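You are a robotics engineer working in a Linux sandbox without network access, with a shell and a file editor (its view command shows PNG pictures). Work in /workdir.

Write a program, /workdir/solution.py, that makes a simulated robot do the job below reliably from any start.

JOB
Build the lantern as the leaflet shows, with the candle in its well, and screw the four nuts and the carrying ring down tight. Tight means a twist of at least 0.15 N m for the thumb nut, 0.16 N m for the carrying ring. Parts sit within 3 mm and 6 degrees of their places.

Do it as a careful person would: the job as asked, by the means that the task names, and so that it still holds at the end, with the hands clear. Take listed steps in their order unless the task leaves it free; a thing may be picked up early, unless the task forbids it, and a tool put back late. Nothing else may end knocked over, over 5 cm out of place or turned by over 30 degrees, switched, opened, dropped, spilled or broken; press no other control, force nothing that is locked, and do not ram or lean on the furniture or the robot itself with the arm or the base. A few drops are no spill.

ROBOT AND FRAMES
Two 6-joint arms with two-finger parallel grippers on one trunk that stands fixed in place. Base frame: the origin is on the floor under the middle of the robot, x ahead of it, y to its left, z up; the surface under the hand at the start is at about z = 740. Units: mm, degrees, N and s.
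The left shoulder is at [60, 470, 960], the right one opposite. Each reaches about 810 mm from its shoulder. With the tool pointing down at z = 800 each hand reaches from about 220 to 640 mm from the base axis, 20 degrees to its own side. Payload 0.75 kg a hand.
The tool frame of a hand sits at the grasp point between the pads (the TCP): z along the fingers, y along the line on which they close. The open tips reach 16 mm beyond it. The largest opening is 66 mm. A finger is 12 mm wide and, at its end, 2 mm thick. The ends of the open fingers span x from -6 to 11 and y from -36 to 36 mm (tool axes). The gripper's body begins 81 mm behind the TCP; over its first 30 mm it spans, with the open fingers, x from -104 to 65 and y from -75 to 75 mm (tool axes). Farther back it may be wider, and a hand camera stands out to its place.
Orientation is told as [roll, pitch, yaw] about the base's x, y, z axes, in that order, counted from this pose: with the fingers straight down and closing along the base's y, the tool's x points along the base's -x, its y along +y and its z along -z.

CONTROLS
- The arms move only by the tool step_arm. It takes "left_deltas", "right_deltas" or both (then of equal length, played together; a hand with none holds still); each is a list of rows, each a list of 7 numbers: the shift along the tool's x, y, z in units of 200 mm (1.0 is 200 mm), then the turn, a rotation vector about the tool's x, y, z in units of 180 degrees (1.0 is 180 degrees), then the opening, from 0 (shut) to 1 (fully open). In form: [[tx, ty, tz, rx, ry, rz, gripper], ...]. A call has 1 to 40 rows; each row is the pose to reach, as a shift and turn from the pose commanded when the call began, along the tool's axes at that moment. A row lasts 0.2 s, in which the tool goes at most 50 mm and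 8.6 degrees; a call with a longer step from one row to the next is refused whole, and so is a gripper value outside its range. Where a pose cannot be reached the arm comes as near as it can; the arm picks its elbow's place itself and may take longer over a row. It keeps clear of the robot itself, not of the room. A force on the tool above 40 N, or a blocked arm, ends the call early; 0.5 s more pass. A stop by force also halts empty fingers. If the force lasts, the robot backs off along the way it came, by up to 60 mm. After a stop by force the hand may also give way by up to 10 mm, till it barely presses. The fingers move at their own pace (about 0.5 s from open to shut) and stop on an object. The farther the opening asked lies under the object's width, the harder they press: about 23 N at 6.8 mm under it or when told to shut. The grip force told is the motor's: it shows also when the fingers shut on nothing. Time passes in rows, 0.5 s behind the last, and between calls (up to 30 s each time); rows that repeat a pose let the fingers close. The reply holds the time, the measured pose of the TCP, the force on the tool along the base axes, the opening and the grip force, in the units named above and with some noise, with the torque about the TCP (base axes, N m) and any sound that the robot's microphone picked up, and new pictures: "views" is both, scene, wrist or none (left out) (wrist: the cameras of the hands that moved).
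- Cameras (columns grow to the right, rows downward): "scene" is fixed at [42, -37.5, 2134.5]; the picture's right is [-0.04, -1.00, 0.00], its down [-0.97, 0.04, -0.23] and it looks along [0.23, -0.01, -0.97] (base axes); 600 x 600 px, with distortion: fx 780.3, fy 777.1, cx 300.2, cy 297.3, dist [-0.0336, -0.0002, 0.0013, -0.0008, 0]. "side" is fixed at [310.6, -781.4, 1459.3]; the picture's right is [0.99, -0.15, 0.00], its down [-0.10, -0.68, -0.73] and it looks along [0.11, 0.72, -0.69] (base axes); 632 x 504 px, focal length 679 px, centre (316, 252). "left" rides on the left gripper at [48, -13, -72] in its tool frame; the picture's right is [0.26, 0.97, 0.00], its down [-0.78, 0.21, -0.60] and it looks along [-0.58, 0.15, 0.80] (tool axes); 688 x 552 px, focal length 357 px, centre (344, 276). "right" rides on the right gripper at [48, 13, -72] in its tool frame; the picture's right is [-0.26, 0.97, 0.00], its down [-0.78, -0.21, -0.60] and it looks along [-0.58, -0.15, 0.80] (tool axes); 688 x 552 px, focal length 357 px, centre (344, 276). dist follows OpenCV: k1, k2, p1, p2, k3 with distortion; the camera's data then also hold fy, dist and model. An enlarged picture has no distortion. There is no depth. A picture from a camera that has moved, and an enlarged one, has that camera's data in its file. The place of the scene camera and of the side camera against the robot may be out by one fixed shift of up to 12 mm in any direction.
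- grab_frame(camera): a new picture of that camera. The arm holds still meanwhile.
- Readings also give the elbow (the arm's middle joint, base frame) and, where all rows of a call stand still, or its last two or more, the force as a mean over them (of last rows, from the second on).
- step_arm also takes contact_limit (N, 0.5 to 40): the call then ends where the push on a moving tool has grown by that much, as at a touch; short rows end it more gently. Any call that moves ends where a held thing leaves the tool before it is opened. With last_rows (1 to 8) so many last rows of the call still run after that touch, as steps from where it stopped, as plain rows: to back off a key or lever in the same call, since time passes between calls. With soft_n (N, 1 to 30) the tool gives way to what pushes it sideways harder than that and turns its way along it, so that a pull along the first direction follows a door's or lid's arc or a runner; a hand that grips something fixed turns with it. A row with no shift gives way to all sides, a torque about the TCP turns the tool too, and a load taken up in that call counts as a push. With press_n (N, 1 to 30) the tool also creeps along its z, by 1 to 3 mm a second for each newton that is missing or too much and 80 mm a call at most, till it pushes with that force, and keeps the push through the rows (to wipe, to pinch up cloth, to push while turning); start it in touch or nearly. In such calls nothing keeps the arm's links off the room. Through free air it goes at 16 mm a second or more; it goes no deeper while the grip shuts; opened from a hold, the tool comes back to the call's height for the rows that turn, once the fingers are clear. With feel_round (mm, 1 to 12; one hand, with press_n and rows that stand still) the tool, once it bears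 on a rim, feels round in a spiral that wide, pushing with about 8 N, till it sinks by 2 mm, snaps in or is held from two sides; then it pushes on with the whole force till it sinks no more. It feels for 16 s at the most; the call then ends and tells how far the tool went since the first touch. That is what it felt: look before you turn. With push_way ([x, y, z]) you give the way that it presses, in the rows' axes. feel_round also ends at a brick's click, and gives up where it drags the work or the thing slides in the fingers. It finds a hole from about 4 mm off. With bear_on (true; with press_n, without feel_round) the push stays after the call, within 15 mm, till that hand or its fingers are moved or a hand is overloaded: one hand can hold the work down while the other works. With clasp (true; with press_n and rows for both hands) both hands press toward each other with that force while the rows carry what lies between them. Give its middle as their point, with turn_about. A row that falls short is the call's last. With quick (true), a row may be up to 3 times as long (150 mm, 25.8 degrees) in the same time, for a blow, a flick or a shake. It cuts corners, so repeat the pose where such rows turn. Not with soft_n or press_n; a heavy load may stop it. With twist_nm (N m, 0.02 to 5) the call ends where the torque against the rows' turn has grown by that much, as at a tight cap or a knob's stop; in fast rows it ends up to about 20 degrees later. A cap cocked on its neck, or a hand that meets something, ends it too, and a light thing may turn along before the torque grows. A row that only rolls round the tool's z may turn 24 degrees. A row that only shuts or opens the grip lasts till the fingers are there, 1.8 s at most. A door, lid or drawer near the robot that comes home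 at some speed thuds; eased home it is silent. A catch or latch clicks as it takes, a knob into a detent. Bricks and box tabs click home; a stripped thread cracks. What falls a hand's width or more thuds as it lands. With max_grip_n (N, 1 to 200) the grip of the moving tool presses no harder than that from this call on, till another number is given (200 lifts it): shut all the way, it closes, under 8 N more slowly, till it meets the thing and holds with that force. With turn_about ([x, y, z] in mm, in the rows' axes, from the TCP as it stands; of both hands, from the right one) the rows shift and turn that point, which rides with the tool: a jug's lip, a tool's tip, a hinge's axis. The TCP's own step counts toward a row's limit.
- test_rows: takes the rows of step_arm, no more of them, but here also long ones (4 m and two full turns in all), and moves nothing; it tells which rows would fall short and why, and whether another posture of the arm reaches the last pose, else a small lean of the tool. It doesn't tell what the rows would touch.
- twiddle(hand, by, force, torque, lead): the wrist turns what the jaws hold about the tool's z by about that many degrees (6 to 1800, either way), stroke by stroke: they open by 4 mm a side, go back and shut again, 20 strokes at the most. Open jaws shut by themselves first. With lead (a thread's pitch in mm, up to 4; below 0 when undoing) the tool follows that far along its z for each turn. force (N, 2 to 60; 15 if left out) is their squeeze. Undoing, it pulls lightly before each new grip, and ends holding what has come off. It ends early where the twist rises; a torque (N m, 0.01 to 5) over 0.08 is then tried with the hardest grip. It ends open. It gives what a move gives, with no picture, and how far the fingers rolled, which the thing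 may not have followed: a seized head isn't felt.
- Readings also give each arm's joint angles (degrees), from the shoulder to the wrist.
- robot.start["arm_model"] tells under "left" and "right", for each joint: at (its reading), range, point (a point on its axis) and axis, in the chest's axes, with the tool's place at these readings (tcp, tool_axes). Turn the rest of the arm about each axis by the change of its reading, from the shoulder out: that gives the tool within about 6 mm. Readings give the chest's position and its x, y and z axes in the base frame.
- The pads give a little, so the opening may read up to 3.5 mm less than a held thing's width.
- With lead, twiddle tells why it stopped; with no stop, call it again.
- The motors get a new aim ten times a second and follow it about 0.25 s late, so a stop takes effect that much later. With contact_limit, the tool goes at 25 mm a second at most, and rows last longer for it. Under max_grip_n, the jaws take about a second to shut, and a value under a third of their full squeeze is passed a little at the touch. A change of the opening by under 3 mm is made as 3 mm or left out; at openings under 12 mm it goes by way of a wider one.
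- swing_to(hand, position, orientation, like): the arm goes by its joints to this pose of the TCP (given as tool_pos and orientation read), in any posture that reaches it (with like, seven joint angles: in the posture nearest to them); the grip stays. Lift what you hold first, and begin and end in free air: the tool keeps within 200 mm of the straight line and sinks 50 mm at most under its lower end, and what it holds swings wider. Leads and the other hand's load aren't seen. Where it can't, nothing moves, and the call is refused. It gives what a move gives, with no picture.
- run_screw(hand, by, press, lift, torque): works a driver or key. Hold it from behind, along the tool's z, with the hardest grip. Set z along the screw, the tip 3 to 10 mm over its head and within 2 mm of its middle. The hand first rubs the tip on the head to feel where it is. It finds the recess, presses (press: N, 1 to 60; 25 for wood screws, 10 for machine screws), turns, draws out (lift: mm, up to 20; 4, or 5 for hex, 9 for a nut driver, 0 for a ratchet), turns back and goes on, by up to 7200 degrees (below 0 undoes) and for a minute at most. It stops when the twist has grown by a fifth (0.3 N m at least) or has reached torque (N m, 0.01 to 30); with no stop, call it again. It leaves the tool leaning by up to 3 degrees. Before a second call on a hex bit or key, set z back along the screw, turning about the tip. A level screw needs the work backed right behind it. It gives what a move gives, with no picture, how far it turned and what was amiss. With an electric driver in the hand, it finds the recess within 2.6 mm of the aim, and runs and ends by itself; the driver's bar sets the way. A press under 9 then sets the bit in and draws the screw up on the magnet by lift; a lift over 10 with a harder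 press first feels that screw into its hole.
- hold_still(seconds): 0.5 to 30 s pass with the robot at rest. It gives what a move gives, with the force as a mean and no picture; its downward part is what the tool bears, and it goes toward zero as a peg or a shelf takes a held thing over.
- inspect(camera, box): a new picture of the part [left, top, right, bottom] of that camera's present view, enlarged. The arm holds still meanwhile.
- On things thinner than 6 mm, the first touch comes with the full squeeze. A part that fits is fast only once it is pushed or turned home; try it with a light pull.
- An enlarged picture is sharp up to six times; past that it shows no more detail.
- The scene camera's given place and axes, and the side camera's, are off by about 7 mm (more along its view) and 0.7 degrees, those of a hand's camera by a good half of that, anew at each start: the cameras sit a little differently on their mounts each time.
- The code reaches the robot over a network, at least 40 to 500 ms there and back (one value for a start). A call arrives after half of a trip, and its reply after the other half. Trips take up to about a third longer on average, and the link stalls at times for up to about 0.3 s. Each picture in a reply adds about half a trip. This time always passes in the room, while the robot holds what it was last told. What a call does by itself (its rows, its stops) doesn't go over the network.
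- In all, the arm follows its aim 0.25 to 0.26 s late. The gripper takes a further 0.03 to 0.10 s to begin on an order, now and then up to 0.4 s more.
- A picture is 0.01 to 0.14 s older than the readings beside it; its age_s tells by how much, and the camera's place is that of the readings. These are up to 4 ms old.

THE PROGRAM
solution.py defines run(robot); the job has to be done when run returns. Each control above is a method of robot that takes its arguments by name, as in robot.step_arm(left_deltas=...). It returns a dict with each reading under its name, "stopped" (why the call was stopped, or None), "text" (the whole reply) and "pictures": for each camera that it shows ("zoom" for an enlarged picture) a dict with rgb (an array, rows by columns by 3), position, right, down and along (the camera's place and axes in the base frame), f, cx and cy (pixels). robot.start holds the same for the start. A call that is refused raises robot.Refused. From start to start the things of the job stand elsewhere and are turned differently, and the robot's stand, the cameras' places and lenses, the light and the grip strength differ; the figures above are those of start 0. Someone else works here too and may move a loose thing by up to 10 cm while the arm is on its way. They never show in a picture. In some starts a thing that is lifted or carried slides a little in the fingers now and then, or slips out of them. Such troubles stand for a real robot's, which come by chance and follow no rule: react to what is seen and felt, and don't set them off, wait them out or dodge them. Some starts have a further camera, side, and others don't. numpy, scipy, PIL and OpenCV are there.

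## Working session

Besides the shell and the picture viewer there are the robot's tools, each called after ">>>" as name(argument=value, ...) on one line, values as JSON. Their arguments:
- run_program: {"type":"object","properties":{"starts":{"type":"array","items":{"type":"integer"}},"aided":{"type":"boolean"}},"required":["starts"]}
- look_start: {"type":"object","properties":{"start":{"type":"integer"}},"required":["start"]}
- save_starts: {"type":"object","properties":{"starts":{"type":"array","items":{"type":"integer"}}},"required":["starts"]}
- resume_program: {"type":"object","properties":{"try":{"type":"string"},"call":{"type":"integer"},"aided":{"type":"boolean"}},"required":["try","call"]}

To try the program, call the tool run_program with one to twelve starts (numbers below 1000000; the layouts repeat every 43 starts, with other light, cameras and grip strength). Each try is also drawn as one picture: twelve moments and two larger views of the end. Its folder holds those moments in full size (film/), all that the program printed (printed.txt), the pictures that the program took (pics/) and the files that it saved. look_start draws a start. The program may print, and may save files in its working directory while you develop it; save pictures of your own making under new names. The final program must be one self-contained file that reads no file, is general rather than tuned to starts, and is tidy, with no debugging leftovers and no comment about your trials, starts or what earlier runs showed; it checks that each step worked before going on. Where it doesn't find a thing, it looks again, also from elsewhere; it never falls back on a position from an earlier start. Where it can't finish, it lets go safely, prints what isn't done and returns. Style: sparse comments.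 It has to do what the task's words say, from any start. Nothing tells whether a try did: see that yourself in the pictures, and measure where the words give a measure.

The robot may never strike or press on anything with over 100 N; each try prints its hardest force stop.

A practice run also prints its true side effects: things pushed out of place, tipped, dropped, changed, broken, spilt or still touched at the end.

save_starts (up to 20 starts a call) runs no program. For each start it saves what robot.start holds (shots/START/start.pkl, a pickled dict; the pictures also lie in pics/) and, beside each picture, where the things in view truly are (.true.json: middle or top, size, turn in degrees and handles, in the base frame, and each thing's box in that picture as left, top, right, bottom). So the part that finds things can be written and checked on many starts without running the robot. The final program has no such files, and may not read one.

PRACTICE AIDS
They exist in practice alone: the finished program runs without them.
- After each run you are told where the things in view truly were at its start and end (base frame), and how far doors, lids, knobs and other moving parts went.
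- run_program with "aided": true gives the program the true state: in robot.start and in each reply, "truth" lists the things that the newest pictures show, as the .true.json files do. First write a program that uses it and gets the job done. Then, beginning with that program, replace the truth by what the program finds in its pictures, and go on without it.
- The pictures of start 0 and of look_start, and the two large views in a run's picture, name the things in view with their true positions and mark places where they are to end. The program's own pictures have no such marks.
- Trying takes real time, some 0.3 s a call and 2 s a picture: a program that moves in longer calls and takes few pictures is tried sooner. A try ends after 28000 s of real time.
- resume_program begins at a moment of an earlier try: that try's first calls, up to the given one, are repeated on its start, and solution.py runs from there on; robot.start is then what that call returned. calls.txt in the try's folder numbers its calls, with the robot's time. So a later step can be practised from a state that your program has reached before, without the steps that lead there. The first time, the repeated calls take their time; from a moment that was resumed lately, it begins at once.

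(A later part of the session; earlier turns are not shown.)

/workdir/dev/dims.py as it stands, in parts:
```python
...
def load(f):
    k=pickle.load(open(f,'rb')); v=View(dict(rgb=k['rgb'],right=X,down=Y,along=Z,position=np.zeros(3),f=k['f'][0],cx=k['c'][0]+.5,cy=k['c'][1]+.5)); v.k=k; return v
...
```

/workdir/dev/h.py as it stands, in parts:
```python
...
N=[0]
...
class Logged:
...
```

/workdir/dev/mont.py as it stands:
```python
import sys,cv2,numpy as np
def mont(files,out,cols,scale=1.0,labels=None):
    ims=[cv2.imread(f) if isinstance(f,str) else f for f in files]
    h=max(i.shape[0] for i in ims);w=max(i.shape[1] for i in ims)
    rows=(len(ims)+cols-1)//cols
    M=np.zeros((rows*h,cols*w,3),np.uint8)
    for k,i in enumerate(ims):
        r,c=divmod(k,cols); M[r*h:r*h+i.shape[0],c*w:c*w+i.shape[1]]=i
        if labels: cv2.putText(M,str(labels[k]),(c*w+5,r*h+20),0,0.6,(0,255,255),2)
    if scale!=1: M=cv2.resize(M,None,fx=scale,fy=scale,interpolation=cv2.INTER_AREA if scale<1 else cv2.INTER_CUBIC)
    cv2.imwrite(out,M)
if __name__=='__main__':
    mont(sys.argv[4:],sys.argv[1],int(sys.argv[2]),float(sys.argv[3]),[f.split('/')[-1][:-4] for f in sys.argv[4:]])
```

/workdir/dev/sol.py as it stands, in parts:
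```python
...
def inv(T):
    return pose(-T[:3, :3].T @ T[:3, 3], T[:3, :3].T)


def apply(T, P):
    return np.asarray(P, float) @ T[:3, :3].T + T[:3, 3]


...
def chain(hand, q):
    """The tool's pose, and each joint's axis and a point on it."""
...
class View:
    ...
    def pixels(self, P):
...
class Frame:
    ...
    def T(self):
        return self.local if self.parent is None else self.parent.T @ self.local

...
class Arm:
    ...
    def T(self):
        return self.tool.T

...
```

```bash
cd /workdir; sed -n '12,200p' runs/013_start0/log.txt | grep -v "inspect\|grab_frame" | cut -c1-260; python3 dev/mont.py view/a.png 4 0.55 runs/013_start0/o0*.png
```

```text
#12 [20] R  10r [-11.0, -164.1, 144.1, 6.2, -12.8, -20.9, 44.0] -> t32.1 [458.3, -249.7, 899.6] [-0.7, 1.3, 88.8] F[0.4, 0.3, 1.4] M[-0.1, 0.06, 0.0] gap 44.0 g0.1
#14 [22] R  2r [0.3, -1.3, 11.7, 0.4, 0.2, -0.5, 44.0] -> t33.5 [459.4, -250.0, 885.8] [-0.7, 1.5, 89.2] F[0.5, 1.2, 1.1] M[-0.05, 0.08, 0.01] gap 44.0 g0.1
#15 [23] R  2r [-3.3, -1.3, -11.5, 1.4, -0.7, -0.0, 44.0] -> t34.5 [458.2, -248.0, 885.1] [-0.9, 1.6, 89.7] F[2.1, 1.1, -0.5] M[0.04, 0.01, -0.01] gap 44.0 g0.0
#16 [24] R  2r [2.0, -2.8, -4.1, -0.0, -0.3, 0.8, 44.0] -> t35.6 [459.8, -249.0, 887.3] [-0.9, 1.5, 89.1] F[0.1, 0.7, -2.2] M[0.01, -0.14, 0.02] gap 44.0 g0.0
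#17 [24] R  3r [2.1, 4.9, 45.5, -1.3, 0.8, -0.7, 44.0] -> t36.8 [460.9, -248.9, 859.0] [-0.9, 1.2, 89.6] F[0.1, -0.1, 0.6] M[-0.06, 0.09, 0.0] gap 44.0 g0.0
#18 [25] R  2r [-1.1, 1.7, 1.9, 0.2, 0.3, 0.2, 44.0] -> t37.9 [460.0, -249.3, 855.9] [-0.9, 1.2, 89.6] F[1.1, 1.5, 0.6] M[-0.02, 0.09, -0.04] gap 44.0 g0.0
in hand [-0.25 -0.34  0.25 -0.08 -0.19 -0.22]
#19 [26] R  2r [0.0, 0.0, 0.0, 0.0, 0.0, 0.0, 0.0] -> t39.1 [459.8, -249.5, 855.2] [-1.2, 1.6, 89.2] F[0.92, 0.59, 4.7] M[-0.04, 0.12, 0.03] gap 21.2 g22.8
#21 [27] R  3r [-0.3, -3.7, -51.9, 1.4, -0.5, 0.4, 0.0] -> t40.6 [459.1, -250.5, 892.0] [-0.9, 1.9, 89.0] F[0.1, 0.1, -2.0] M[0.07, -0.07, 0.01] gap 21.2 g22.8
held [ 0.87 -0.5   0.09  0.47 -0.85  0.36] [0.16 0.14 0.2  0.08 0.08 0.23]
#23 [30] R  11r [-171.0, 81.6, -115.2, -0.9, 0.6, 9.3, 0.0] -> t43.9 [378.1, -74.3, 1011.6] [-1.8, 1.7, 79.9] F[-2.7, -3.8, -1.7] M[0.02, -0.03, 0.01] gap 21.2 g23.1
held [ 0.86 -0.49  0.    0.47 -0.83  0.25] [0.19 0.17 0.26 0.07 0.08 0.16]
#25 [35] R  2r [5.4, -0.7, -1.2, -0.3, -0.7, -0.3, 0.0] -> t45.2 [378.3, -77.8, 1001.6] [-1.1, 2.4, 79.9] F[4.4, 4.2, 0.9] M[-0.05, 0.01, -0.02] gap 21.2 g23.1
#26 [36] R  2r [-0.6, 0.4, -2.3, 0.0, -0.5, -0.1, 0.0] -> t46.3 [378.0, -77.7, 1003.1] [-1.2, 2.2, 79.9] F[2.3, 3.9, -0.3] M[-0.08, 0.02, -0.02] gap 21.2 g22.5
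#27 [37] R  2r [-1.4, 0.2, -2.4, 0.0, -0.6, -0.1, 0.0] -> t47.3 [377.5, -76.0, 1006.3] [-1.2, 1.3, 80.3] F[2.1, 3.5, 0.3] M[-0.06, 0.0, 0.01] gap 21.2 g23.0
#28 [38] R  2r [0.5, -0.9, 9.0, -0.4, 1.5, 0.5, 0.0] -> t48.4 [378.4, -77.6, 1006.9] [-1.1, 1.5, 79.8] F[0.4, 0.1, -0.8] M[-0.01, 0.07, -0.02] gap 21.2 g22.8
#29 [39] R  2r [-2.6, 2.6, 3.5, 0.1, 0.1, -0.9, 0.0] -> t49.4 [376.9, -75.2, 1006.5] [-1.3, 1.4, 80.2] F[-2.5, -2.9, -2.0] M[0.1, -0.07, 0.02] gap 21.2 g23.5
#30 [40] R  2r [4.1, -1.7, 2.0, -0.5, 0.7, 0.4, 0.0] -> t50.4 [378.9, -77.8, 1005.1] [-1.0, 1.7, 80.2] F[-0.3, 1.3, 0.7] M[0.02, -0.05, -0.02] gap 21.2 g23.0
err [  0.98   0.35 141.33  -0.1    0.04   0.12] [0.16 0.14 0.23 0.06 0.07 0.14]
#34 [44] R {'contact_limit': 4} 5r [-1.6, 2.3, -5.5, 0.8, -1.6, 0.3, 0.0] -> t52.7 [379.0, -77.0, 1002.0] [-1.2, 1.7, 79.7] F[0.5, -0.9, -1.2] M[0.08, 0.01, 0.01] gap 21.2 g23.0
      ! stopped in row 4 (right hand): the force on the tool changed by as much as was asked; the commanded pose now lies on the row's line, as far along as the tool got
err stopped in row 4 (right hand): the force on the tool changed by as much as was asked; the commanded pose now lies on the row's line, as far along as the tool got [  1.37   0.04 138.12  -0.02  -0.09  -0.41]
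#36 [46] R {'press_n': 8, 'feel_round': 3} 2r [0, 0, 0, 0, 0, 0, 0] -> t75.5 [378.1, -78.6, 930.0] [-1.6, 1.0, 79.4] F[0.37, 0.46, 5.97] M[-0.05, 0.03, -0.03] gap 21.2 g22.8
      ! the right tool went since the first touch: [-1.4, -1.1, -71.0]
err [ 1.49  0.04 66.1   0.62 -0.53 -1.14]
err [ 1.28  1.37 66.02  0.54 -0.56 -1.12]
#39 [73] R {'contact_limit': 8} 7r [0.2, 1.5, 36.1, -1.0, 1.2, -1.3, 0.0] -> t78.4 [378.2, -78.9, 896.0] [-0.8, 2.1, 80.3] F[1.1, 1.1, 2.0] M[0.06, -0.04, -0.01] gap 21.2 g23.1
err None [ 0.07 -1.93 31.88 -0.45  0.29 -0.35]
#40 [76] R {'contact_limit': 8} 6r [-1.7, 2.5, 29.9, 0.1, 0.0, -0.5, 0.0] -> t80.5 [378.0, -78.8, 865.1] [-0.6, 2.5, 80.7] F[1.3, 0.7, 1.3] M[-0.08, -0.09, -0.01] gap 21.2 g23.3
err None [-0.43 -2.47  0.97 -0.85  0.46 -0.07]
#41 [79] R {'contact_limit': 8} 2r [-1.9, -0.7, -1.5, 0.5, -1.2, 0.0, 0.0] -> t81.5 [377.6, -78.9, 865.6] [-0.7, 2.1, 80.6] F[-1.6, -1.8, -1.1] M[0.16, -0.19, -0.02] gap 21.2 g22.5
      ! stopped in row 2 (right hand): the force on the tool changed by as much as was asked; the commanded pose now lies on the row's line, as far along as the tool got
err stopped in row 2 (right hand): the force on the tool changed by as much as was asked; the commanded pose now lies on the row's line, as far along as the tool got [-0.58 -1.89  1.47 -0.46  0.35 -0.18]
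#43 [81] R  2r [0.0, 0.0, 0.0, 0.0, 0.0, 0.0, 40.0] -> t83.0 [377.5, -78.9, 865.6] [-0.7, 2.1, 80.6] F[-0.94, -1.3, -0.38] M[0.04, -0.01, 0.04] gap 40.2 g0.1
#44 [82] R  3r [0.6, -0.1, -67.2, 0.4, -0.6, 0.3, 40.0] -> t84.2 [377.7, -78.7, 921.1] [-0.3, 2.9, 80.4] F[0.5, 0.3, -1.5] M[0.07, -0.04, 0.02] gap 40.2 g0.1
```

View /workdir/view/a.png

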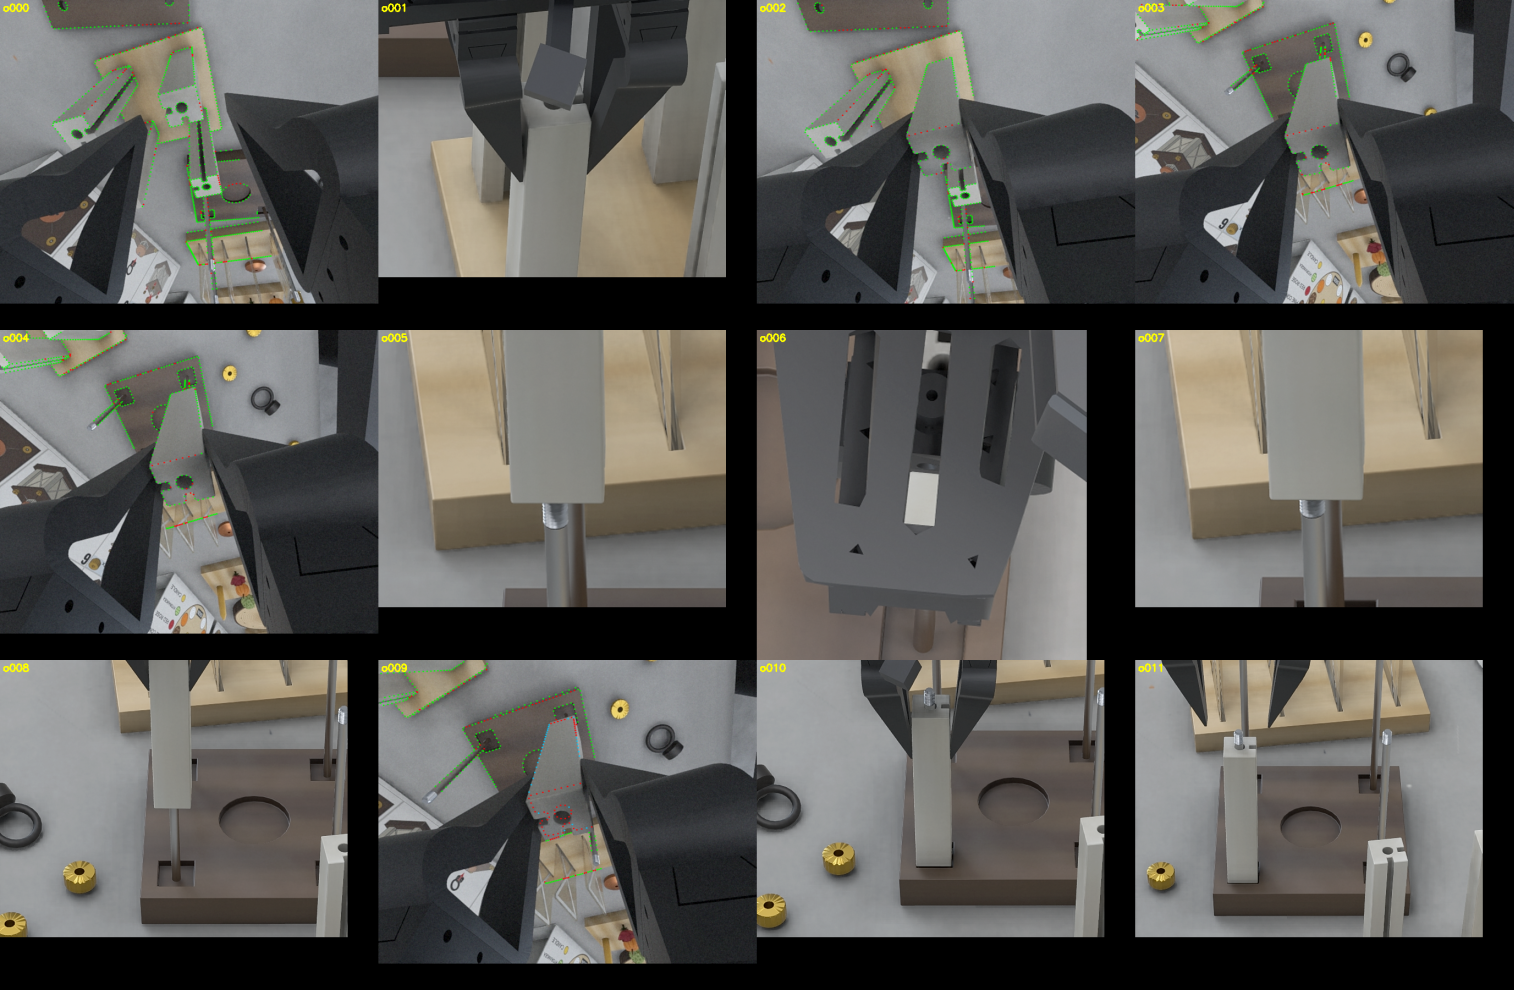

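```bash
cd /workdir; python3 - <<'E'
import cv2,sys
sys.path.insert(0,'dev')
from mont import mont
a=[cv2.resize(cv2.imread(f'runs/013_start0/{n}.png')[y:y+130,x:x+160],None,fx=4,fy=4,interpolation=cv2.INTER_CUBIC) for n,x,y in(('o011',120,330),('o010',240,300),('o008',240,330))]
a.append(cv2.imread('runs/013_start0/o009.png'))
mont(a,'view/a.png',2)
E
```

```text
(no output)
```

View /workdir/view/a.png

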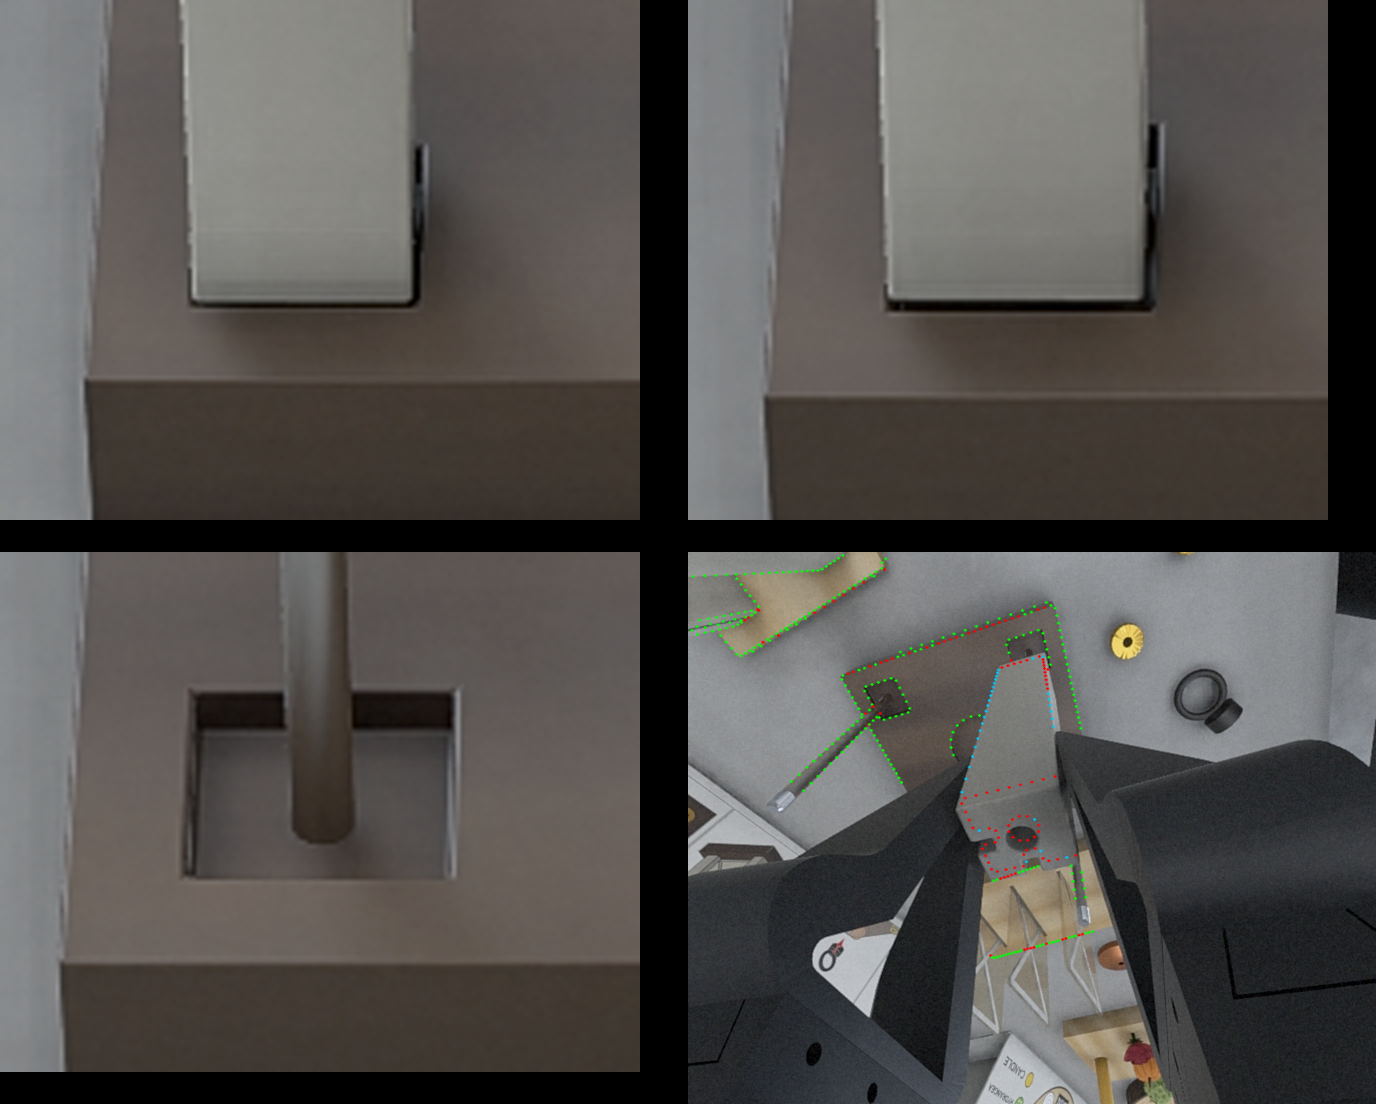

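```bash
cd /workdir; tail -7 runs/013_start0/calls.txt; head -3 runs/013_start0/calls.txt; cat >> dev/h.py <<'E'
def rows(l,g): return [[*map(float,np.array(x,float)/(200,200,200,180,180,180)),g/66] for x in l]
def spy0(robot,p,w=40,cam='side',st=0):
    c=pickle.load(open(f'/workdir/shots/{st}/start.pkl','rb'))['pictures'][cam]; v=View(c); u=v.pixels(apply(inv(v.told),p)); u=np.clip(u,w+1,(v.w-w-1,v.h-w-1))
    r=robot.inspect(camera=cam,box=[int(u[0]-w),int(u[1]-w),int(u[0]+w),int(u[1]+w)])
    cv2.imwrite(f'o{N[0]:03d}.png',(255*(r['pictures']['zoom']['rgb'][...,::-1]/255.)**.75).astype(np.uint8)); N[0]+=1
    return r
E
cat > solution.py <<'E'
import sys; sys.path.insert(0,'/workdir/dev')
from h import *
def run(robot):
    robot=Logged(robot); L=robot.note
    def t(): 
        r=spy0(robot,(376,-80,764),25); L([x['centre'] for x in r['truth'] if 'post' in x['name']])
    t()
    robot.step_arm(right_deltas=rows([[0]*6]*3,0),press_n=4); t()
    robot.step_arm(right_deltas=rows([[0,0,0,0,0,a] for a in (2,4,2,0,-2,-4,-2,0)],0),press_n=4); t()
    robot.step_arm(right_deltas=rows([[3*np.cos(a),3*np.sin(a),0,0,0,0] for a in np.arange(12)*np.pi/4]+[[0]*6],0),press_n=4); t()
    robot.step_arm(right_deltas=rows([[0]*6]*3,40)); t()
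E
```

```text
39 78.4 s step_arm
40 80.5 s step_arm
41 81.5 s step_arm
42 81.6 s inspect
43 83.0 s step_arm
44 84.2 s step_arm
45 84.4 s inspect
1 4.7 s step_arm
2 9.9 s step_arm
3 10.0 s grab_frame
```

>>> resume_program(try="013_start0", call=41, aided=true)

```text
start 0: the program ran to its end; ended at 91 s after 9 calls; force stops 0; side effects: none; picture: runs/014_start0/film.png
truly, at the start (base frame, mm): lantern base middle [433.0, -37.0, 819.0], turned 172.0 degrees; grooved corner post middle [460.0, -180.0, 810.0], turned -90.0 degrees; lantern pane middle [380.0, 150.0, 803.0], turned -90.0 degrees; grooved corner post middle [530.0, -180.0, 810.0], turned 0.0 degrees; lantern pane middle [430.0, 150.0, 803.0], turned -90.0 degrees; grooved corner post middle [460.0, -250.0, 810.0], turned 0.0 degrees; lantern pane middle [480.0, 150.0, 803.0], turned -90.0 degrees; grooved corner post middle [530.0, -250.0, 810.0], turned 90.0 degrees; lantern pane middle [530.0, 150.0, 803.0], turned -90.0 degrees; flameless pillar candle middle [271.0, 254.0, 778.0], turned -132.0 degrees; lantern roof middle [497.0, -363.0, 774.0], turned 167.0 degrees; copper cowl middle [418.0, 289.0, 748.0], turned 6.0 degrees; thumb nut middle [316.0, -59.0, 746.0], turned 127.0 degrees; thumb nut middle [268.0, -346.0, 746.0], turned -88.0 degrees; thumb nut middle [237.0, 107.0, 746.0], turned 133.0 degrees; thumb nut middle [270.0, -98.0, 746.0], turned 33.0 degrees
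truly, at the end (base frame, mm): lantern base middle [433.0, -37.0, 819.0], turned 172.0 degrees; grooved corner post middle [460.0, -180.0, 810.0], turned -90.0 degrees; lantern pane middle [380.0, 150.0, 803.0], turned -90.0 degrees; grooved corner post middle [530.0, -180.0, 810.0], turned 0.0 degrees; lantern pane middle [430.0, 150.0, 803.0], turned -90.0 degrees; grooved corner post middle [376.0, -79.0, 824.0], turned -8.0 degrees; lantern pane middle [480.0, 150.0, 803.0], turned -90.0 degrees; grooved corner post middle [530.0, -250.0, 810.0], turned 90.0 degrees; lantern pane middle [530.0, 150.0, 803.0], turned -90.0 degrees; flameless pillar candle middle [271.0, 254.0, 778.0], turned -132.0 degrees; lantern roof middle [497.0, -363.0, 774.0], turned 167.0 degrees; copper cowl middle [418.0, 289.0, 748.0], turned 6.0 degrees; thumb nut middle [316.0, -59.0, 746.0], turned 127.0 degrees; thumb nut middle [268.0, -346.0, 746.0], turned -88.0 degrees; thumb nut middle [237.0, 107.0, 746.0], turned 133.0 degrees; thumb nut middle [270.0, -98.0, 746.0], turned 33.0 degrees
```

```bash
cd /workdir; cat runs/014_start0/log.txt | grep -v "inspect\|grab_frame" | cut -c1-260; python3 dev/mont.py view/a.png 3 0.7 runs/014_start0/o0*.png
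```

```text
[[460.0, -180.0, 810.0], [530.0, -180.0, 810.0], [376.0, -80.0, 825.0], [530.0, -250.0, 810.0]]
#2 [1] R {'press_n': 4} 3r [0.0, 0.0, 0.0, 0.0, 0.0, 0.0, 0.0] -> t83.0 [378.1, -78.5, 864.9] [-0.7, 2.0, 80.6] F[-0.95, -1.98, 1.8] M[-0.1, 0.09, -0.01] gap 21.2 g23.2
[[460.0, -180.0, 810.0], [530.0, -180.0, 810.0], [376.0, -79.0, 824.0], [530.0, -250.0, 810.0]]
#4 [3] R {'press_n': 4} 8r [0.0, 0.0, 0.0, 0.0, 0.0, 0.0, 0.0] -> t85.5 [378.2, -78.3, 864.7] [-1.0, 2.1, 81.8] F[-1.4, -1.1, 10.7] M[-0.15, 0.12, 0.07] gap 21.2 g23.0
[[460.0, -180.0, 810.0], [530.0, -180.0, 810.0], [377.0, -79.0, 824.0], [530.0, -250.0, 810.0]]
#6 [6] R {'press_n': 4} 13r [0.0, 0.0, 0.0, 0.0, 0.0, 0.0, 0.0] -> t88.9 [377.8, -78.2, 864.7] [-0.9, 2.0, 80.6] F[-1.1, -1.8, 0.0] M[0.04, -0.06, -0.02] gap 21.2 g23.3
[[460.0, -180.0, 810.0], [530.0, -180.0, 810.0], [376.0, -79.0, 824.0], [530.0, -250.0, 810.0]]
#8 [10] R  3r [0.0, 0.0, 0.0, 0.0, 0.0, 0.0, 40.0] -> t90.6 [377.8, -78.6, 864.7] [-0.8, 2.1, 80.6] F[-1.45, -1.49, -0.02] M[0.08, -0.02, -0.01] gap 40.2 g0.1
[[460.0, -180.0, 810.0], [530.0, -180.0, 810.0], [376.0, -79.0, 824.0], [530.0, -250.0, 810.0]]
```

View /workdir/view/a.png

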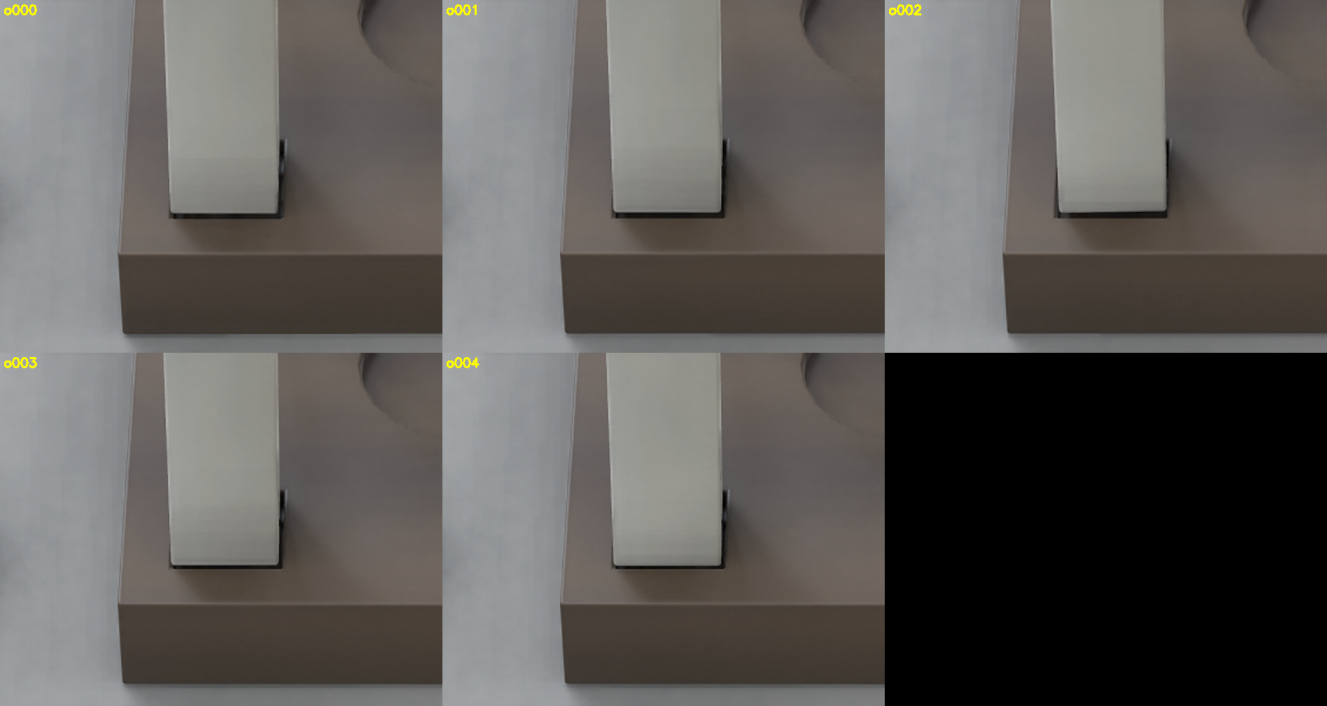

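```bash
cd /workdir; cat > solution.py <<'E'
import sys; sys.path.insert(0,'/workdir/dev')
from h import *
def run(robot):
    robot=Logged(robot); L=robot.note
    def t(): 
        r=spy0(robot,(376,-80,764),20); L([x['centre'] for x in r['truth'] if 'post' in x['name']][2])
    # tool x is about -y of the base frame
    for d in (3,0,-3):
        robot.step_arm(right_deltas=rows([[0,0,-6,0,0,0],[0,0,-12,0,0,0],[d,0,-12,0,0,0],[d,0,-12,0,0,0]],0)); t()
        robot.step_arm(right_deltas=rows([[0]*6]*8,0),press_n=4); t()
        robot.step_arm(right_deltas=rows([[-d,0,0,0,0,0]],0))
    robot.step_arm(right_deltas=rows([[0,0,-10,0,0,0],[0,0,-20,0,0,0]],0))
    robot.step_arm(right_deltas=rows([[0]*6]*3,40)); t()
E
```

```text
(no output)
```

>>> resume_program(try="013_start0", call=41, aided=true)

```text
start 0: the program ran to its end; ended at 99 s after 18 calls; force stops 0; side effects: none; picture: runs/015_start0/film.png
truly, at the start (base frame, mm): lantern base middle [433.0, -37.0, 819.0], turned 172.0 degrees; grooved corner post middle [460.0, -180.0, 810.0], turned -90.0 degrees; lantern pane middle [380.0, 150.0, 803.0], turned -90.0 degrees; grooved corner post middle [530.0, -180.0, 810.0], turned 0.0 degrees; lantern pane middle [430.0, 150.0, 803.0], turned -90.0 degrees; grooved corner post middle [460.0, -250.0, 810.0], turned 0.0 degrees; lantern pane middle [480.0, 150.0, 803.0], turned -90.0 degrees; grooved corner post middle [530.0, -250.0, 810.0], turned 90.0 degrees; lantern pane middle [530.0, 150.0, 803.0], turned -90.0 degrees; flameless pillar candle middle [271.0, 254.0, 778.0], turned -132.0 degrees; lantern roof middle [497.0, -363.0, 774.0], turned 167.0 degrees; copper cowl middle [418.0, 289.0, 748.0], turned 6.0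 degrees; thumb nut middle [316.0, -59.0, 746.0], turned 127.0 degrees; thumb nut middle [268.0, -346.0, 746.0], turned -88.0 degrees; thumb nut middle [237.0, 107.0, 746.0], turned 133.0 degrees; thumb nut middle [270.0, -98.0, 746.0], turned 33.0 degrees
truly, at the end (base frame, mm): lantern base middle [431.0, -37.0, 819.0], turned 172.0 degrees; grooved corner post middle [460.0, -180.0, 810.0], turned -90.0 degrees; lantern pane middle [380.0, 150.0, 803.0], turned -90.0 degrees; grooved corner post middle [530.0, -180.0, 810.0], turned 0.0 degrees; lantern pane middle [430.0, 150.0, 803.0], turned -90.0 degrees; grooved corner post middle [374.0, -79.0, 824.0], turned -6.0 degrees; lantern pane middle [480.0, 150.0, 803.0], turned -90.0 degrees; grooved corner post middle [530.0, -250.0, 810.0], turned 90.0 degrees; lantern pane middle [530.0, 150.0, 803.0], turned -90.0 degrees; flameless pillar candle middle [271.0, 254.0, 778.0], turned -132.0 degrees; lantern roof middle [497.0, -363.0, 774.0], turned 167.0 degrees; copper cowl middle [418.0, 289.0, 748.0], turned 6.0 degrees; thumb nut middle [316.0, -59.0, 746.0], turned 127.0 degrees; thumb nut middle [268.0, -346.0, 746.0], turned -88.0 degrees; thumb nut middle [237.0, 107.0, 746.0], turned 133.0 degrees; thumb nut middle [270.0, -98.0, 746.0], turned 33.0 degrees
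```

```bash
cd /workdir; cat runs/015_start0/log.txt | grep -v "inspect\|grab_frame" | cut -c1-260; python3 dev/mont.py view/a.png 4 0.55 runs/015_start0/o0*.png
```

```text
#1 [0] R  4r [3.0, 0.0, -12.0, 0.0, 0.0, 0.0, 0.0] -> t82.9 [377.6, -79.4, 870.2] [-0.4, 2.6, 80.7] F[1.9, 2.5, -2.3] M[0.16, -0.18, -0.01] gap 21.2 g23.7
[376.0, -80.0, 830.0]
#3 [2] R {'press_n': 4} 8r [0.0, 0.0, 0.0, 0.0, 0.0, 0.0, 0.0] -> t85.5 [377.8, -79.5, 864.5] [-0.7, 2.0, 80.7] F[1.22, 2.28, 3.77] M[-0.22, 0.11, -0.04] gap 21.2 g23.0
[376.0, -80.0, 824.0]
#5 [6] R  1r [-3.0, 0.0, 0.0, 0.0, 0.0, 0.0, 0.0] -> t86.5 [377.8, -79.5, 864.5] [-0.7, 1.9, 80.7] F[-3.8, -4.4, 6.7] M[-0.15, -0.06, -0.04] gap 21.2 g23.3
#6 [7] R  4r [0.0, 0.0, -12.0, 0.0, 0.0, 0.0, 0.0] -> t88.0 [377.6, -79.1, 867.6] [-0.5, 2.4, 80.7] F[-1.12, -1.3, -1.88] M[0.12, -0.26, -0.02] gap 21.2 g23.0
[376.0, -80.0, 827.0]
#8 [9] R {'press_n': 4} 8r [0.0, 0.0, 0.0, 0.0, 0.0, 0.0, 0.0] -> t90.4 [378.3, -77.4, 864.7] [-0.6, 2.0, 80.8] F[-2.01, -2.12, 3.71] M[-0.09, -0.03, -0.02] gap 21.2 g22.9
[376.0, -78.0, 824.0]
#10 [13] R  1r [0.0, 0.0, 0.0, 0.0, 0.0, 0.0, 0.0] -> t91.5 [378.3, -77.4, 864.7] [-0.6, 2.0, 80.8] F[-2.85, -2.99, 8.33] M[-0.11, -0.03, -0.03] gap 21.2 g22.9
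#11 [14] R  4r [-3.0, 0.0, -12.0, 0.0, 0.0, 0.0, 0.0] -> t92.9 [377.8, -77.4, 869.2] [-0.4, 2.4, 80.8] F[-3.9, -4.3, 0.1] M[0.1, -0.13, 0.0] gap 21.2 g22.9
[376.0, -78.0, 829.0]
#13 [16] R {'press_n': 4} 8r [0.0, 0.0, 0.0, 0.0, 0.0, 0.0, 0.0] -> t95.4 [378.3, -74.7, 864.4] [-0.6, 1.9, 80.8] F[-2.22, -2.76, 2.9] M[-0.19, 0.11, 0.0] gap 21.2 g22.9
[377.0, -75.0, 824.0]
#15 [20] R  1r [3.0, 0.0, 0.0, 0.0, 0.0, 0.0, 0.0] -> t96.5 [378.1, -75.0, 864.3] [-0.8, 1.6, 80.8] F[1.0, 0.8, 11.1] M[-0.17, 0.09, -0.01] gap 21.2 g23.3
#16 [21] R  2r [0.0, 0.0, -20.0, 0.0, 0.0, 0.0, 0.0] -> t97.5 [376.2, -79.0, 867.1] [-0.2, 3.0, 80.8] F[0.0, -0.2, -2.1] M[0.1, -0.15, -0.01] gap 21.2 g22.7
#17 [22] R  3r [0.0, 0.0, 0.0, 0.0, 0.0, 0.0, 40.0] -> t98.9 [376.5, -80.1, 867.7] [-0.3, 3.2, 80.8] F[-0.08, 0.08, -1.79] M[0.08, 0.0, -0.02] gap 40.2 g0.1
[374.0, -79.0, 824.0]
```

View /workdir/view/a.png

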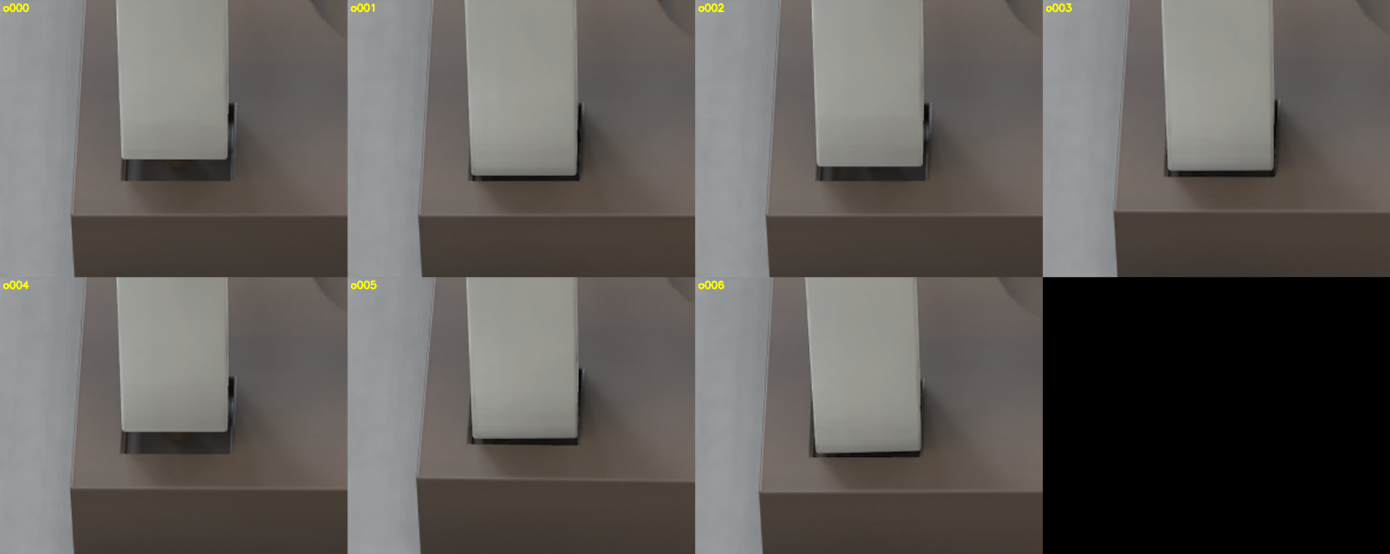

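```bash
cd /workdir; python3 - <<'E'
import cv2,sys,numpy as np
sys.path.insert(0,'dev')
from mont import mont
def c(f,x,y,w,h,k): return (255*(cv2.resize(cv2.imread(f)[y:y+h,x:x+w],None,fx=k,fy=k,interpolation=cv2.INTER_CUBIC)/255.)**.7).astype(np.uint8)
a=[c('runs/004_start0/z1.png',50,200,220,240,2.6),c('runs/004_start0/z1.png',290,160,220,240,2.6),c('runs/004_start0/z0.png',360,220,220,240,2.6),c('runs/006_start0/s044.png',220,320,110,110,5.2),c('runs/006_start0/s001.png',110,100,130,130,4.4),c('runs/012_start0/k027.png',0,230,160,230,2.7)]
mont(a,'view/a.png',3,.85)
E
```

```text
(no output)
```

View /workdir/view/a.png

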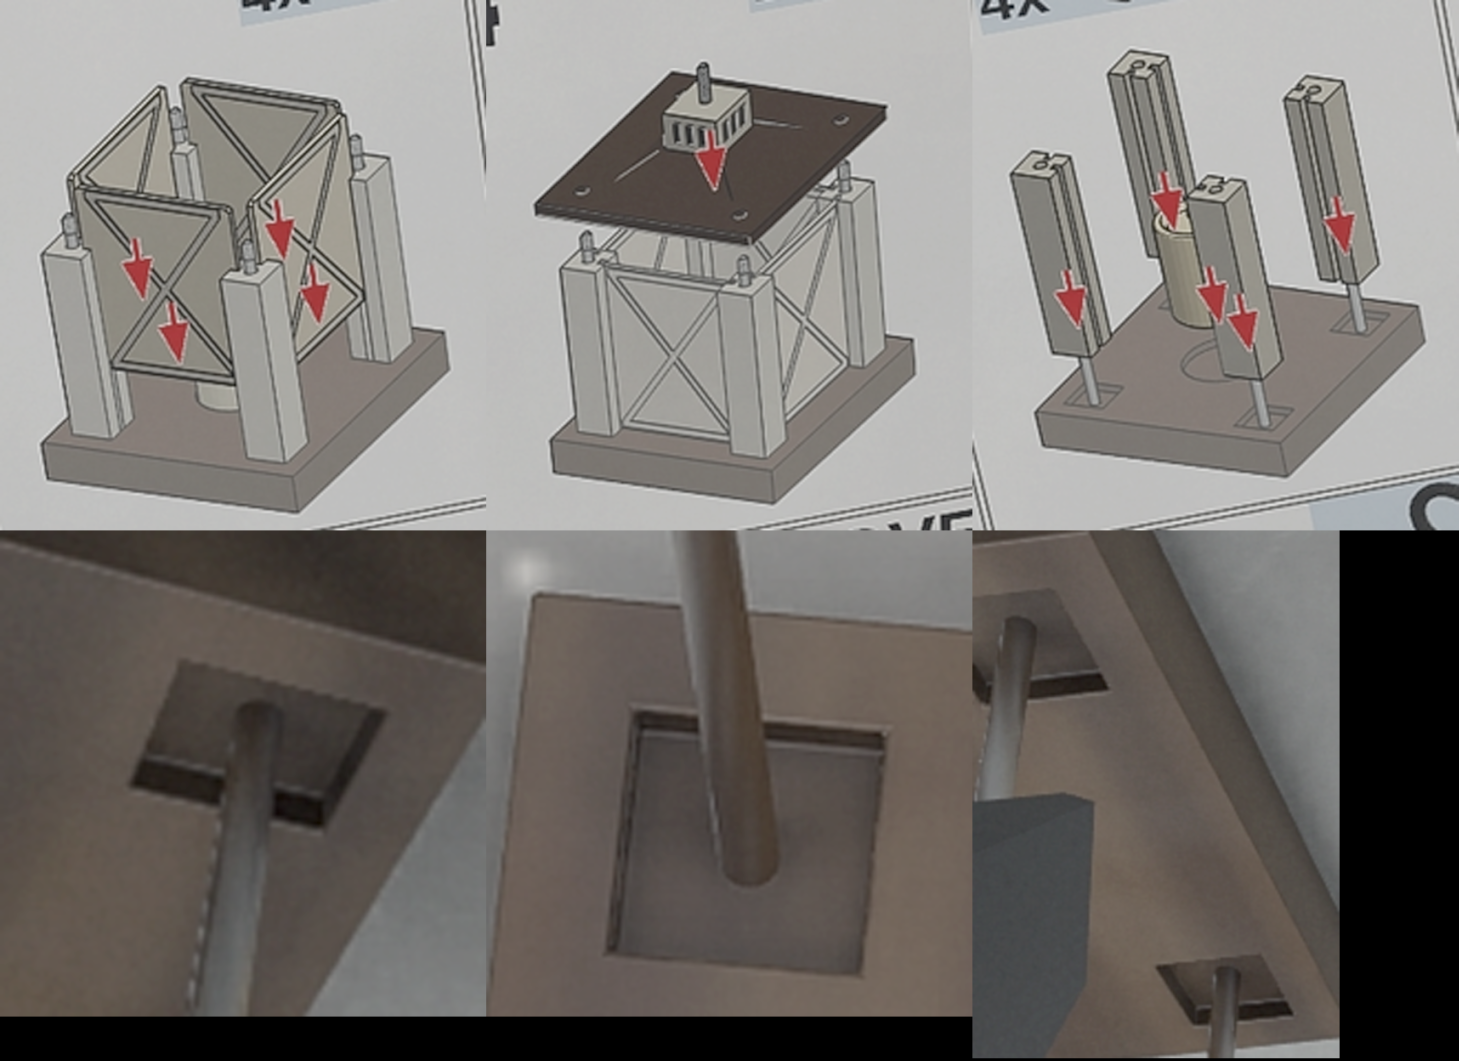

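```bash
cd /workdir; cat > solution.py <<'E'
import sys; sys.path.insert(0,'/workdir/dev')
from h import *
def run(robot):
    robot=Logged(robot); L=robot.note
    def t(): 
        r=spy0(robot,(376,-80,764),20); L([(x['centre'],x['yaw'],x['tilt']) for x in r['truth'] if 'post' in x['name'] and x['centre'][0]<400 or 'base' in x['name']])
    robot.step_arm(right_deltas=rows([[0]*6]*2,0),press_n=10,feel_round=3); t()
    robot.step_arm(right_deltas=rows([[0]*6]*8,0),press_n=18); t()
    robot.step_arm(right_deltas=rows([[0,0,-5,0,0,0],[0,0,-15,0,0,0]],30))
    robot.step_arm(right_deltas=rows([[0,0,-15,0,0,0],[0,0,-30,0,0,0]],30)); t()
    robot.step_arm(right_deltas=rows([[0]*6]*2,12))
    robot.step_arm(right_deltas=rows([[0]*6]*15,12),press_n=25); t()
E
```

```text
(no output)
```

>>> resume_program(try="013_start0", call=41, aided=true)

```text
start 0: the program ran to its end; ended at 102 s after 10 calls; force stops 0; side effects: ln post3 is still touched; picture: runs/016_start0/film.png
truly, at the start (base frame, mm): lantern base middle [433.0, -37.0, 819.0], turned 172.0 degrees; grooved corner post middle [460.0, -180.0, 810.0], turned -90.0 degrees; lantern pane middle [380.0, 150.0, 803.0], turned -90.0 degrees; grooved corner post middle [530.0, -180.0, 810.0], turned 0.0 degrees; lantern pane middle [430.0, 150.0, 803.0], turned -90.0 degrees; grooved corner post middle [460.0, -250.0, 810.0], turned 0.0 degrees; lantern pane middle [480.0, 150.0, 803.0], turned -90.0 degrees; grooved corner post middle [530.0, -250.0, 810.0], turned 90.0 degrees; lantern pane middle [530.0, 150.0, 803.0], turned -90.0 degrees; flameless pillar candle middle [271.0, 254.0, 778.0], turned -132.0 degrees; lantern roof middle [497.0, -363.0, 774.0], turned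 167.0 degrees; copper cowl middle [418.0, 289.0, 748.0], turned 6.0 degrees; thumb nut middle [316.0, -59.0, 746.0], turned 127.0 degrees; thumb nut middle [268.0, -346.0, 746.0], turned -88.0 degrees; thumb nut middle [237.0, 107.0, 746.0], turned 133.0 degrees; thumb nut middle [270.0, -98.0, 746.0], turned 33.0 degrees
truly, at the end (base frame, mm): lantern base middle [431.0, -37.0, 819.0], turned 172.0 degrees; grooved corner post middle [460.0, -180.0, 810.0], turned -90.0 degrees; lantern pane middle [380.0, 150.0, 803.0], turned -90.0 degrees; grooved corner post middle [530.0, -180.0, 810.0], turned 0.0 degrees; lantern pane middle [430.0, 150.0, 803.0], turned -90.0 degrees; grooved corner post middle [375.0, -79.0, 819.0], turned -8.0 degrees; lantern pane middle [480.0, 150.0, 803.0], turned -90.0 degrees; grooved corner post middle [530.0, -250.0, 810.0], turned 90.0 degrees; lantern pane middle [530.0, 150.0, 803.0], turned -90.0 degrees; flameless pillar candle middle [271.0, 254.0, 778.0], turned -132.0 degrees; lantern roof middle [497.0, -363.0, 774.0], turned 167.0 degrees; copper cowl middle [418.0, 289.0, 748.0], turned 6.0 degrees; thumb nut middle [316.0, -59.0, 746.0], turned 127.0 degrees; thumb nut middle [268.0, -346.0, 746.0], turned -88.0 degrees; thumb nut middle [237.0, 107.0, 746.0], turned 133.0 degrees; thumb nut middle [270.0, -98.0, 746.0], turned 33.0 degrees
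```

```bash
cd /workdir; cat runs/016_start0/log.txt | grep -v "inspect\|grab_frame" | cut -c1-260; python3 dev/mont.py view/a.png 4 0.55 runs/016_start0/o0*.png
```

```text
#1 [0] R {'press_n': 10, 'feel_round': 3} 2r [0.0, 0.0, 0.0, 0.0, 0.0, 0.0, 0.0] -> t92.1 [376.6, -79.3, 858.7] [-0.6, 2.5, 80.7] F[-1.39, -2.15, 8.21] M[-0.05, 0.08, -0.02] gap 21.2 g23.2
      ! the right tool went since the first touch: [-1.4, -0.8, -6.0] | stopped in row 2 (right hand): it sank and bears again, or is held from two sides; the commanded pose is now the measured one
[([431.0, -37.0, 819.0], 173.0, 0), ([375.0, -81.0, 819.0], -8.0, 0)]
#3 [14] R {'press_n': 18} 8r [0.0, 0.0, 0.0, 0.0, 0.0, 0.0, 0.0] -> t94.6 [377.4, -78.3, 857.7] [-1.0, 1.8, 80.7] F[-4.39, -5.12, 14.82] M[-0.26, 0.14, -0.03] gap 21.2 g22.8
[([431.0, -37.0, 819.0], 173.0, 0), ([375.0, -80.0, 819.0], -8.0, 0)]
#5 [18] R  2r [0.0, 0.0, -15.0, 0.0, 0.0, 0.0, 30.0] -> t95.8 [375.0, -80.8, 850.7] [-0.1, 3.0, 80.7] F[-0.9, -1.0, -1.2] M[0.04, -0.09, 0.02] gap 30.2 g0.1
#6 [19] R  2r [0.0, 0.0, -30.0, 0.0, 0.0, 0.0, 30.0] -> t96.9 [374.9, -80.9, 874.3] [0.1, 3.5, 80.7] F[0.5, 1.0, -1.9] M[0.05, -0.06, 0.02] gap 30.2 g0.0
[([431.0, -37.0, 819.0], 173.0, 0), ([375.0, -80.0, 819.0], -8.0, 0)]
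#8 [20] R  2r [0.0, 0.0, 0.0, 0.0, 0.0, 0.0, 12.0] -> t98.3 [376.0, -81.0, 876.4] [0.1, 3.5, 80.6] F[0.1, -0.35, -0.01] M[0.02, -0.05, 0.03] gap 21.2 g20.7
#9 [21] R {'press_n': 25} 15r [0.0, 0.0, 0.0, 0.0, 0.0, 0.0, 12.0] -> t101.9 [376.9, -75.7, 861.2] [-1.3, 0.9, 81.0] F[-5.32, -5.75, 16.23] M[-0.24, 0.14, -0.01] gap 21.5 g21.6
[([431.0, -37.0, 819.0], 172.0, 0), ([375.0, -79.0, 819.0], -8.0, 0)]
```

View /workdir/view/a.png

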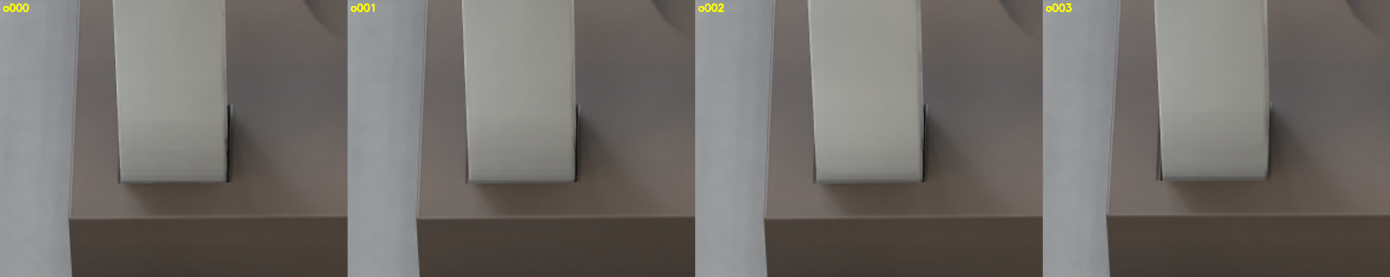

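```bash
cd /workdir
cat > dev/t14.py <<'E'
from h import *
for st in (0,1):
    o=pickle.load(open(f'runs/010_start{st}/h.pkl','rb'))
    for h in('left','right'):
        tau=[];lag=[]
        for a in o:
            c,q,F,M=a[h]; T,ax,pt=chain(h,q); tau.append(np.cross(ax,T[:3,3]-pt)@F/1000+ax@M); lag.append(np.radians(c-q))
        tau=np.array(tau);lag=np.array(lag); dt=np.diff(tau,axis=0); dl=np.diff(lag,axis=0)
        print(st,h,[round(np.polyfit(lag[:,j],tau[:,j],1)[0]) for j in range(6)],[round(np.corrcoef(lag[:,j],tau[:,j])[0,1],2) for j in range(6)],tau.std(0))
E
python3 dev/t14.py
```

```text
0 left [-5, -34, -27, 3, -22, -4] [np.float64(-0.06), np.float64(-0.78), np.float64(-0.32), np.float64(0.09), np.float64(-0.43), np.float64(-0.55)] [0.21 0.36 0.41 0.1  0.21 0.03]
0 right [-12, -33, -37, -11, -6, -1] [np.float64(-0.13), np.float64(-0.7), np.float64(-0.41), np.float64(-0.3), np.float64(-0.11), np.float64(-0.08)] [0.2  0.38 0.4  0.11 0.2  0.02]
1 left [-12, -39, -64, -4, -35, -1] [np.float64(-0.18), np.float64(-0.83), np.float64(-0.67), np.float64(-0.16), np.float64(-0.71), np.float64(-0.23)] [0.19 0.44 0.5  0.09 0.21 0.02]
1 right [-9, -30, -51, -10, 3, -2] [np.float64(-0.16), np.float64(-0.76), np.float64(-0.53), np.float64(-0.26), np.float64(0.07), np.float64(-0.26)] [0.19 0.38 0.43 0.1  0.22 0.02]
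```

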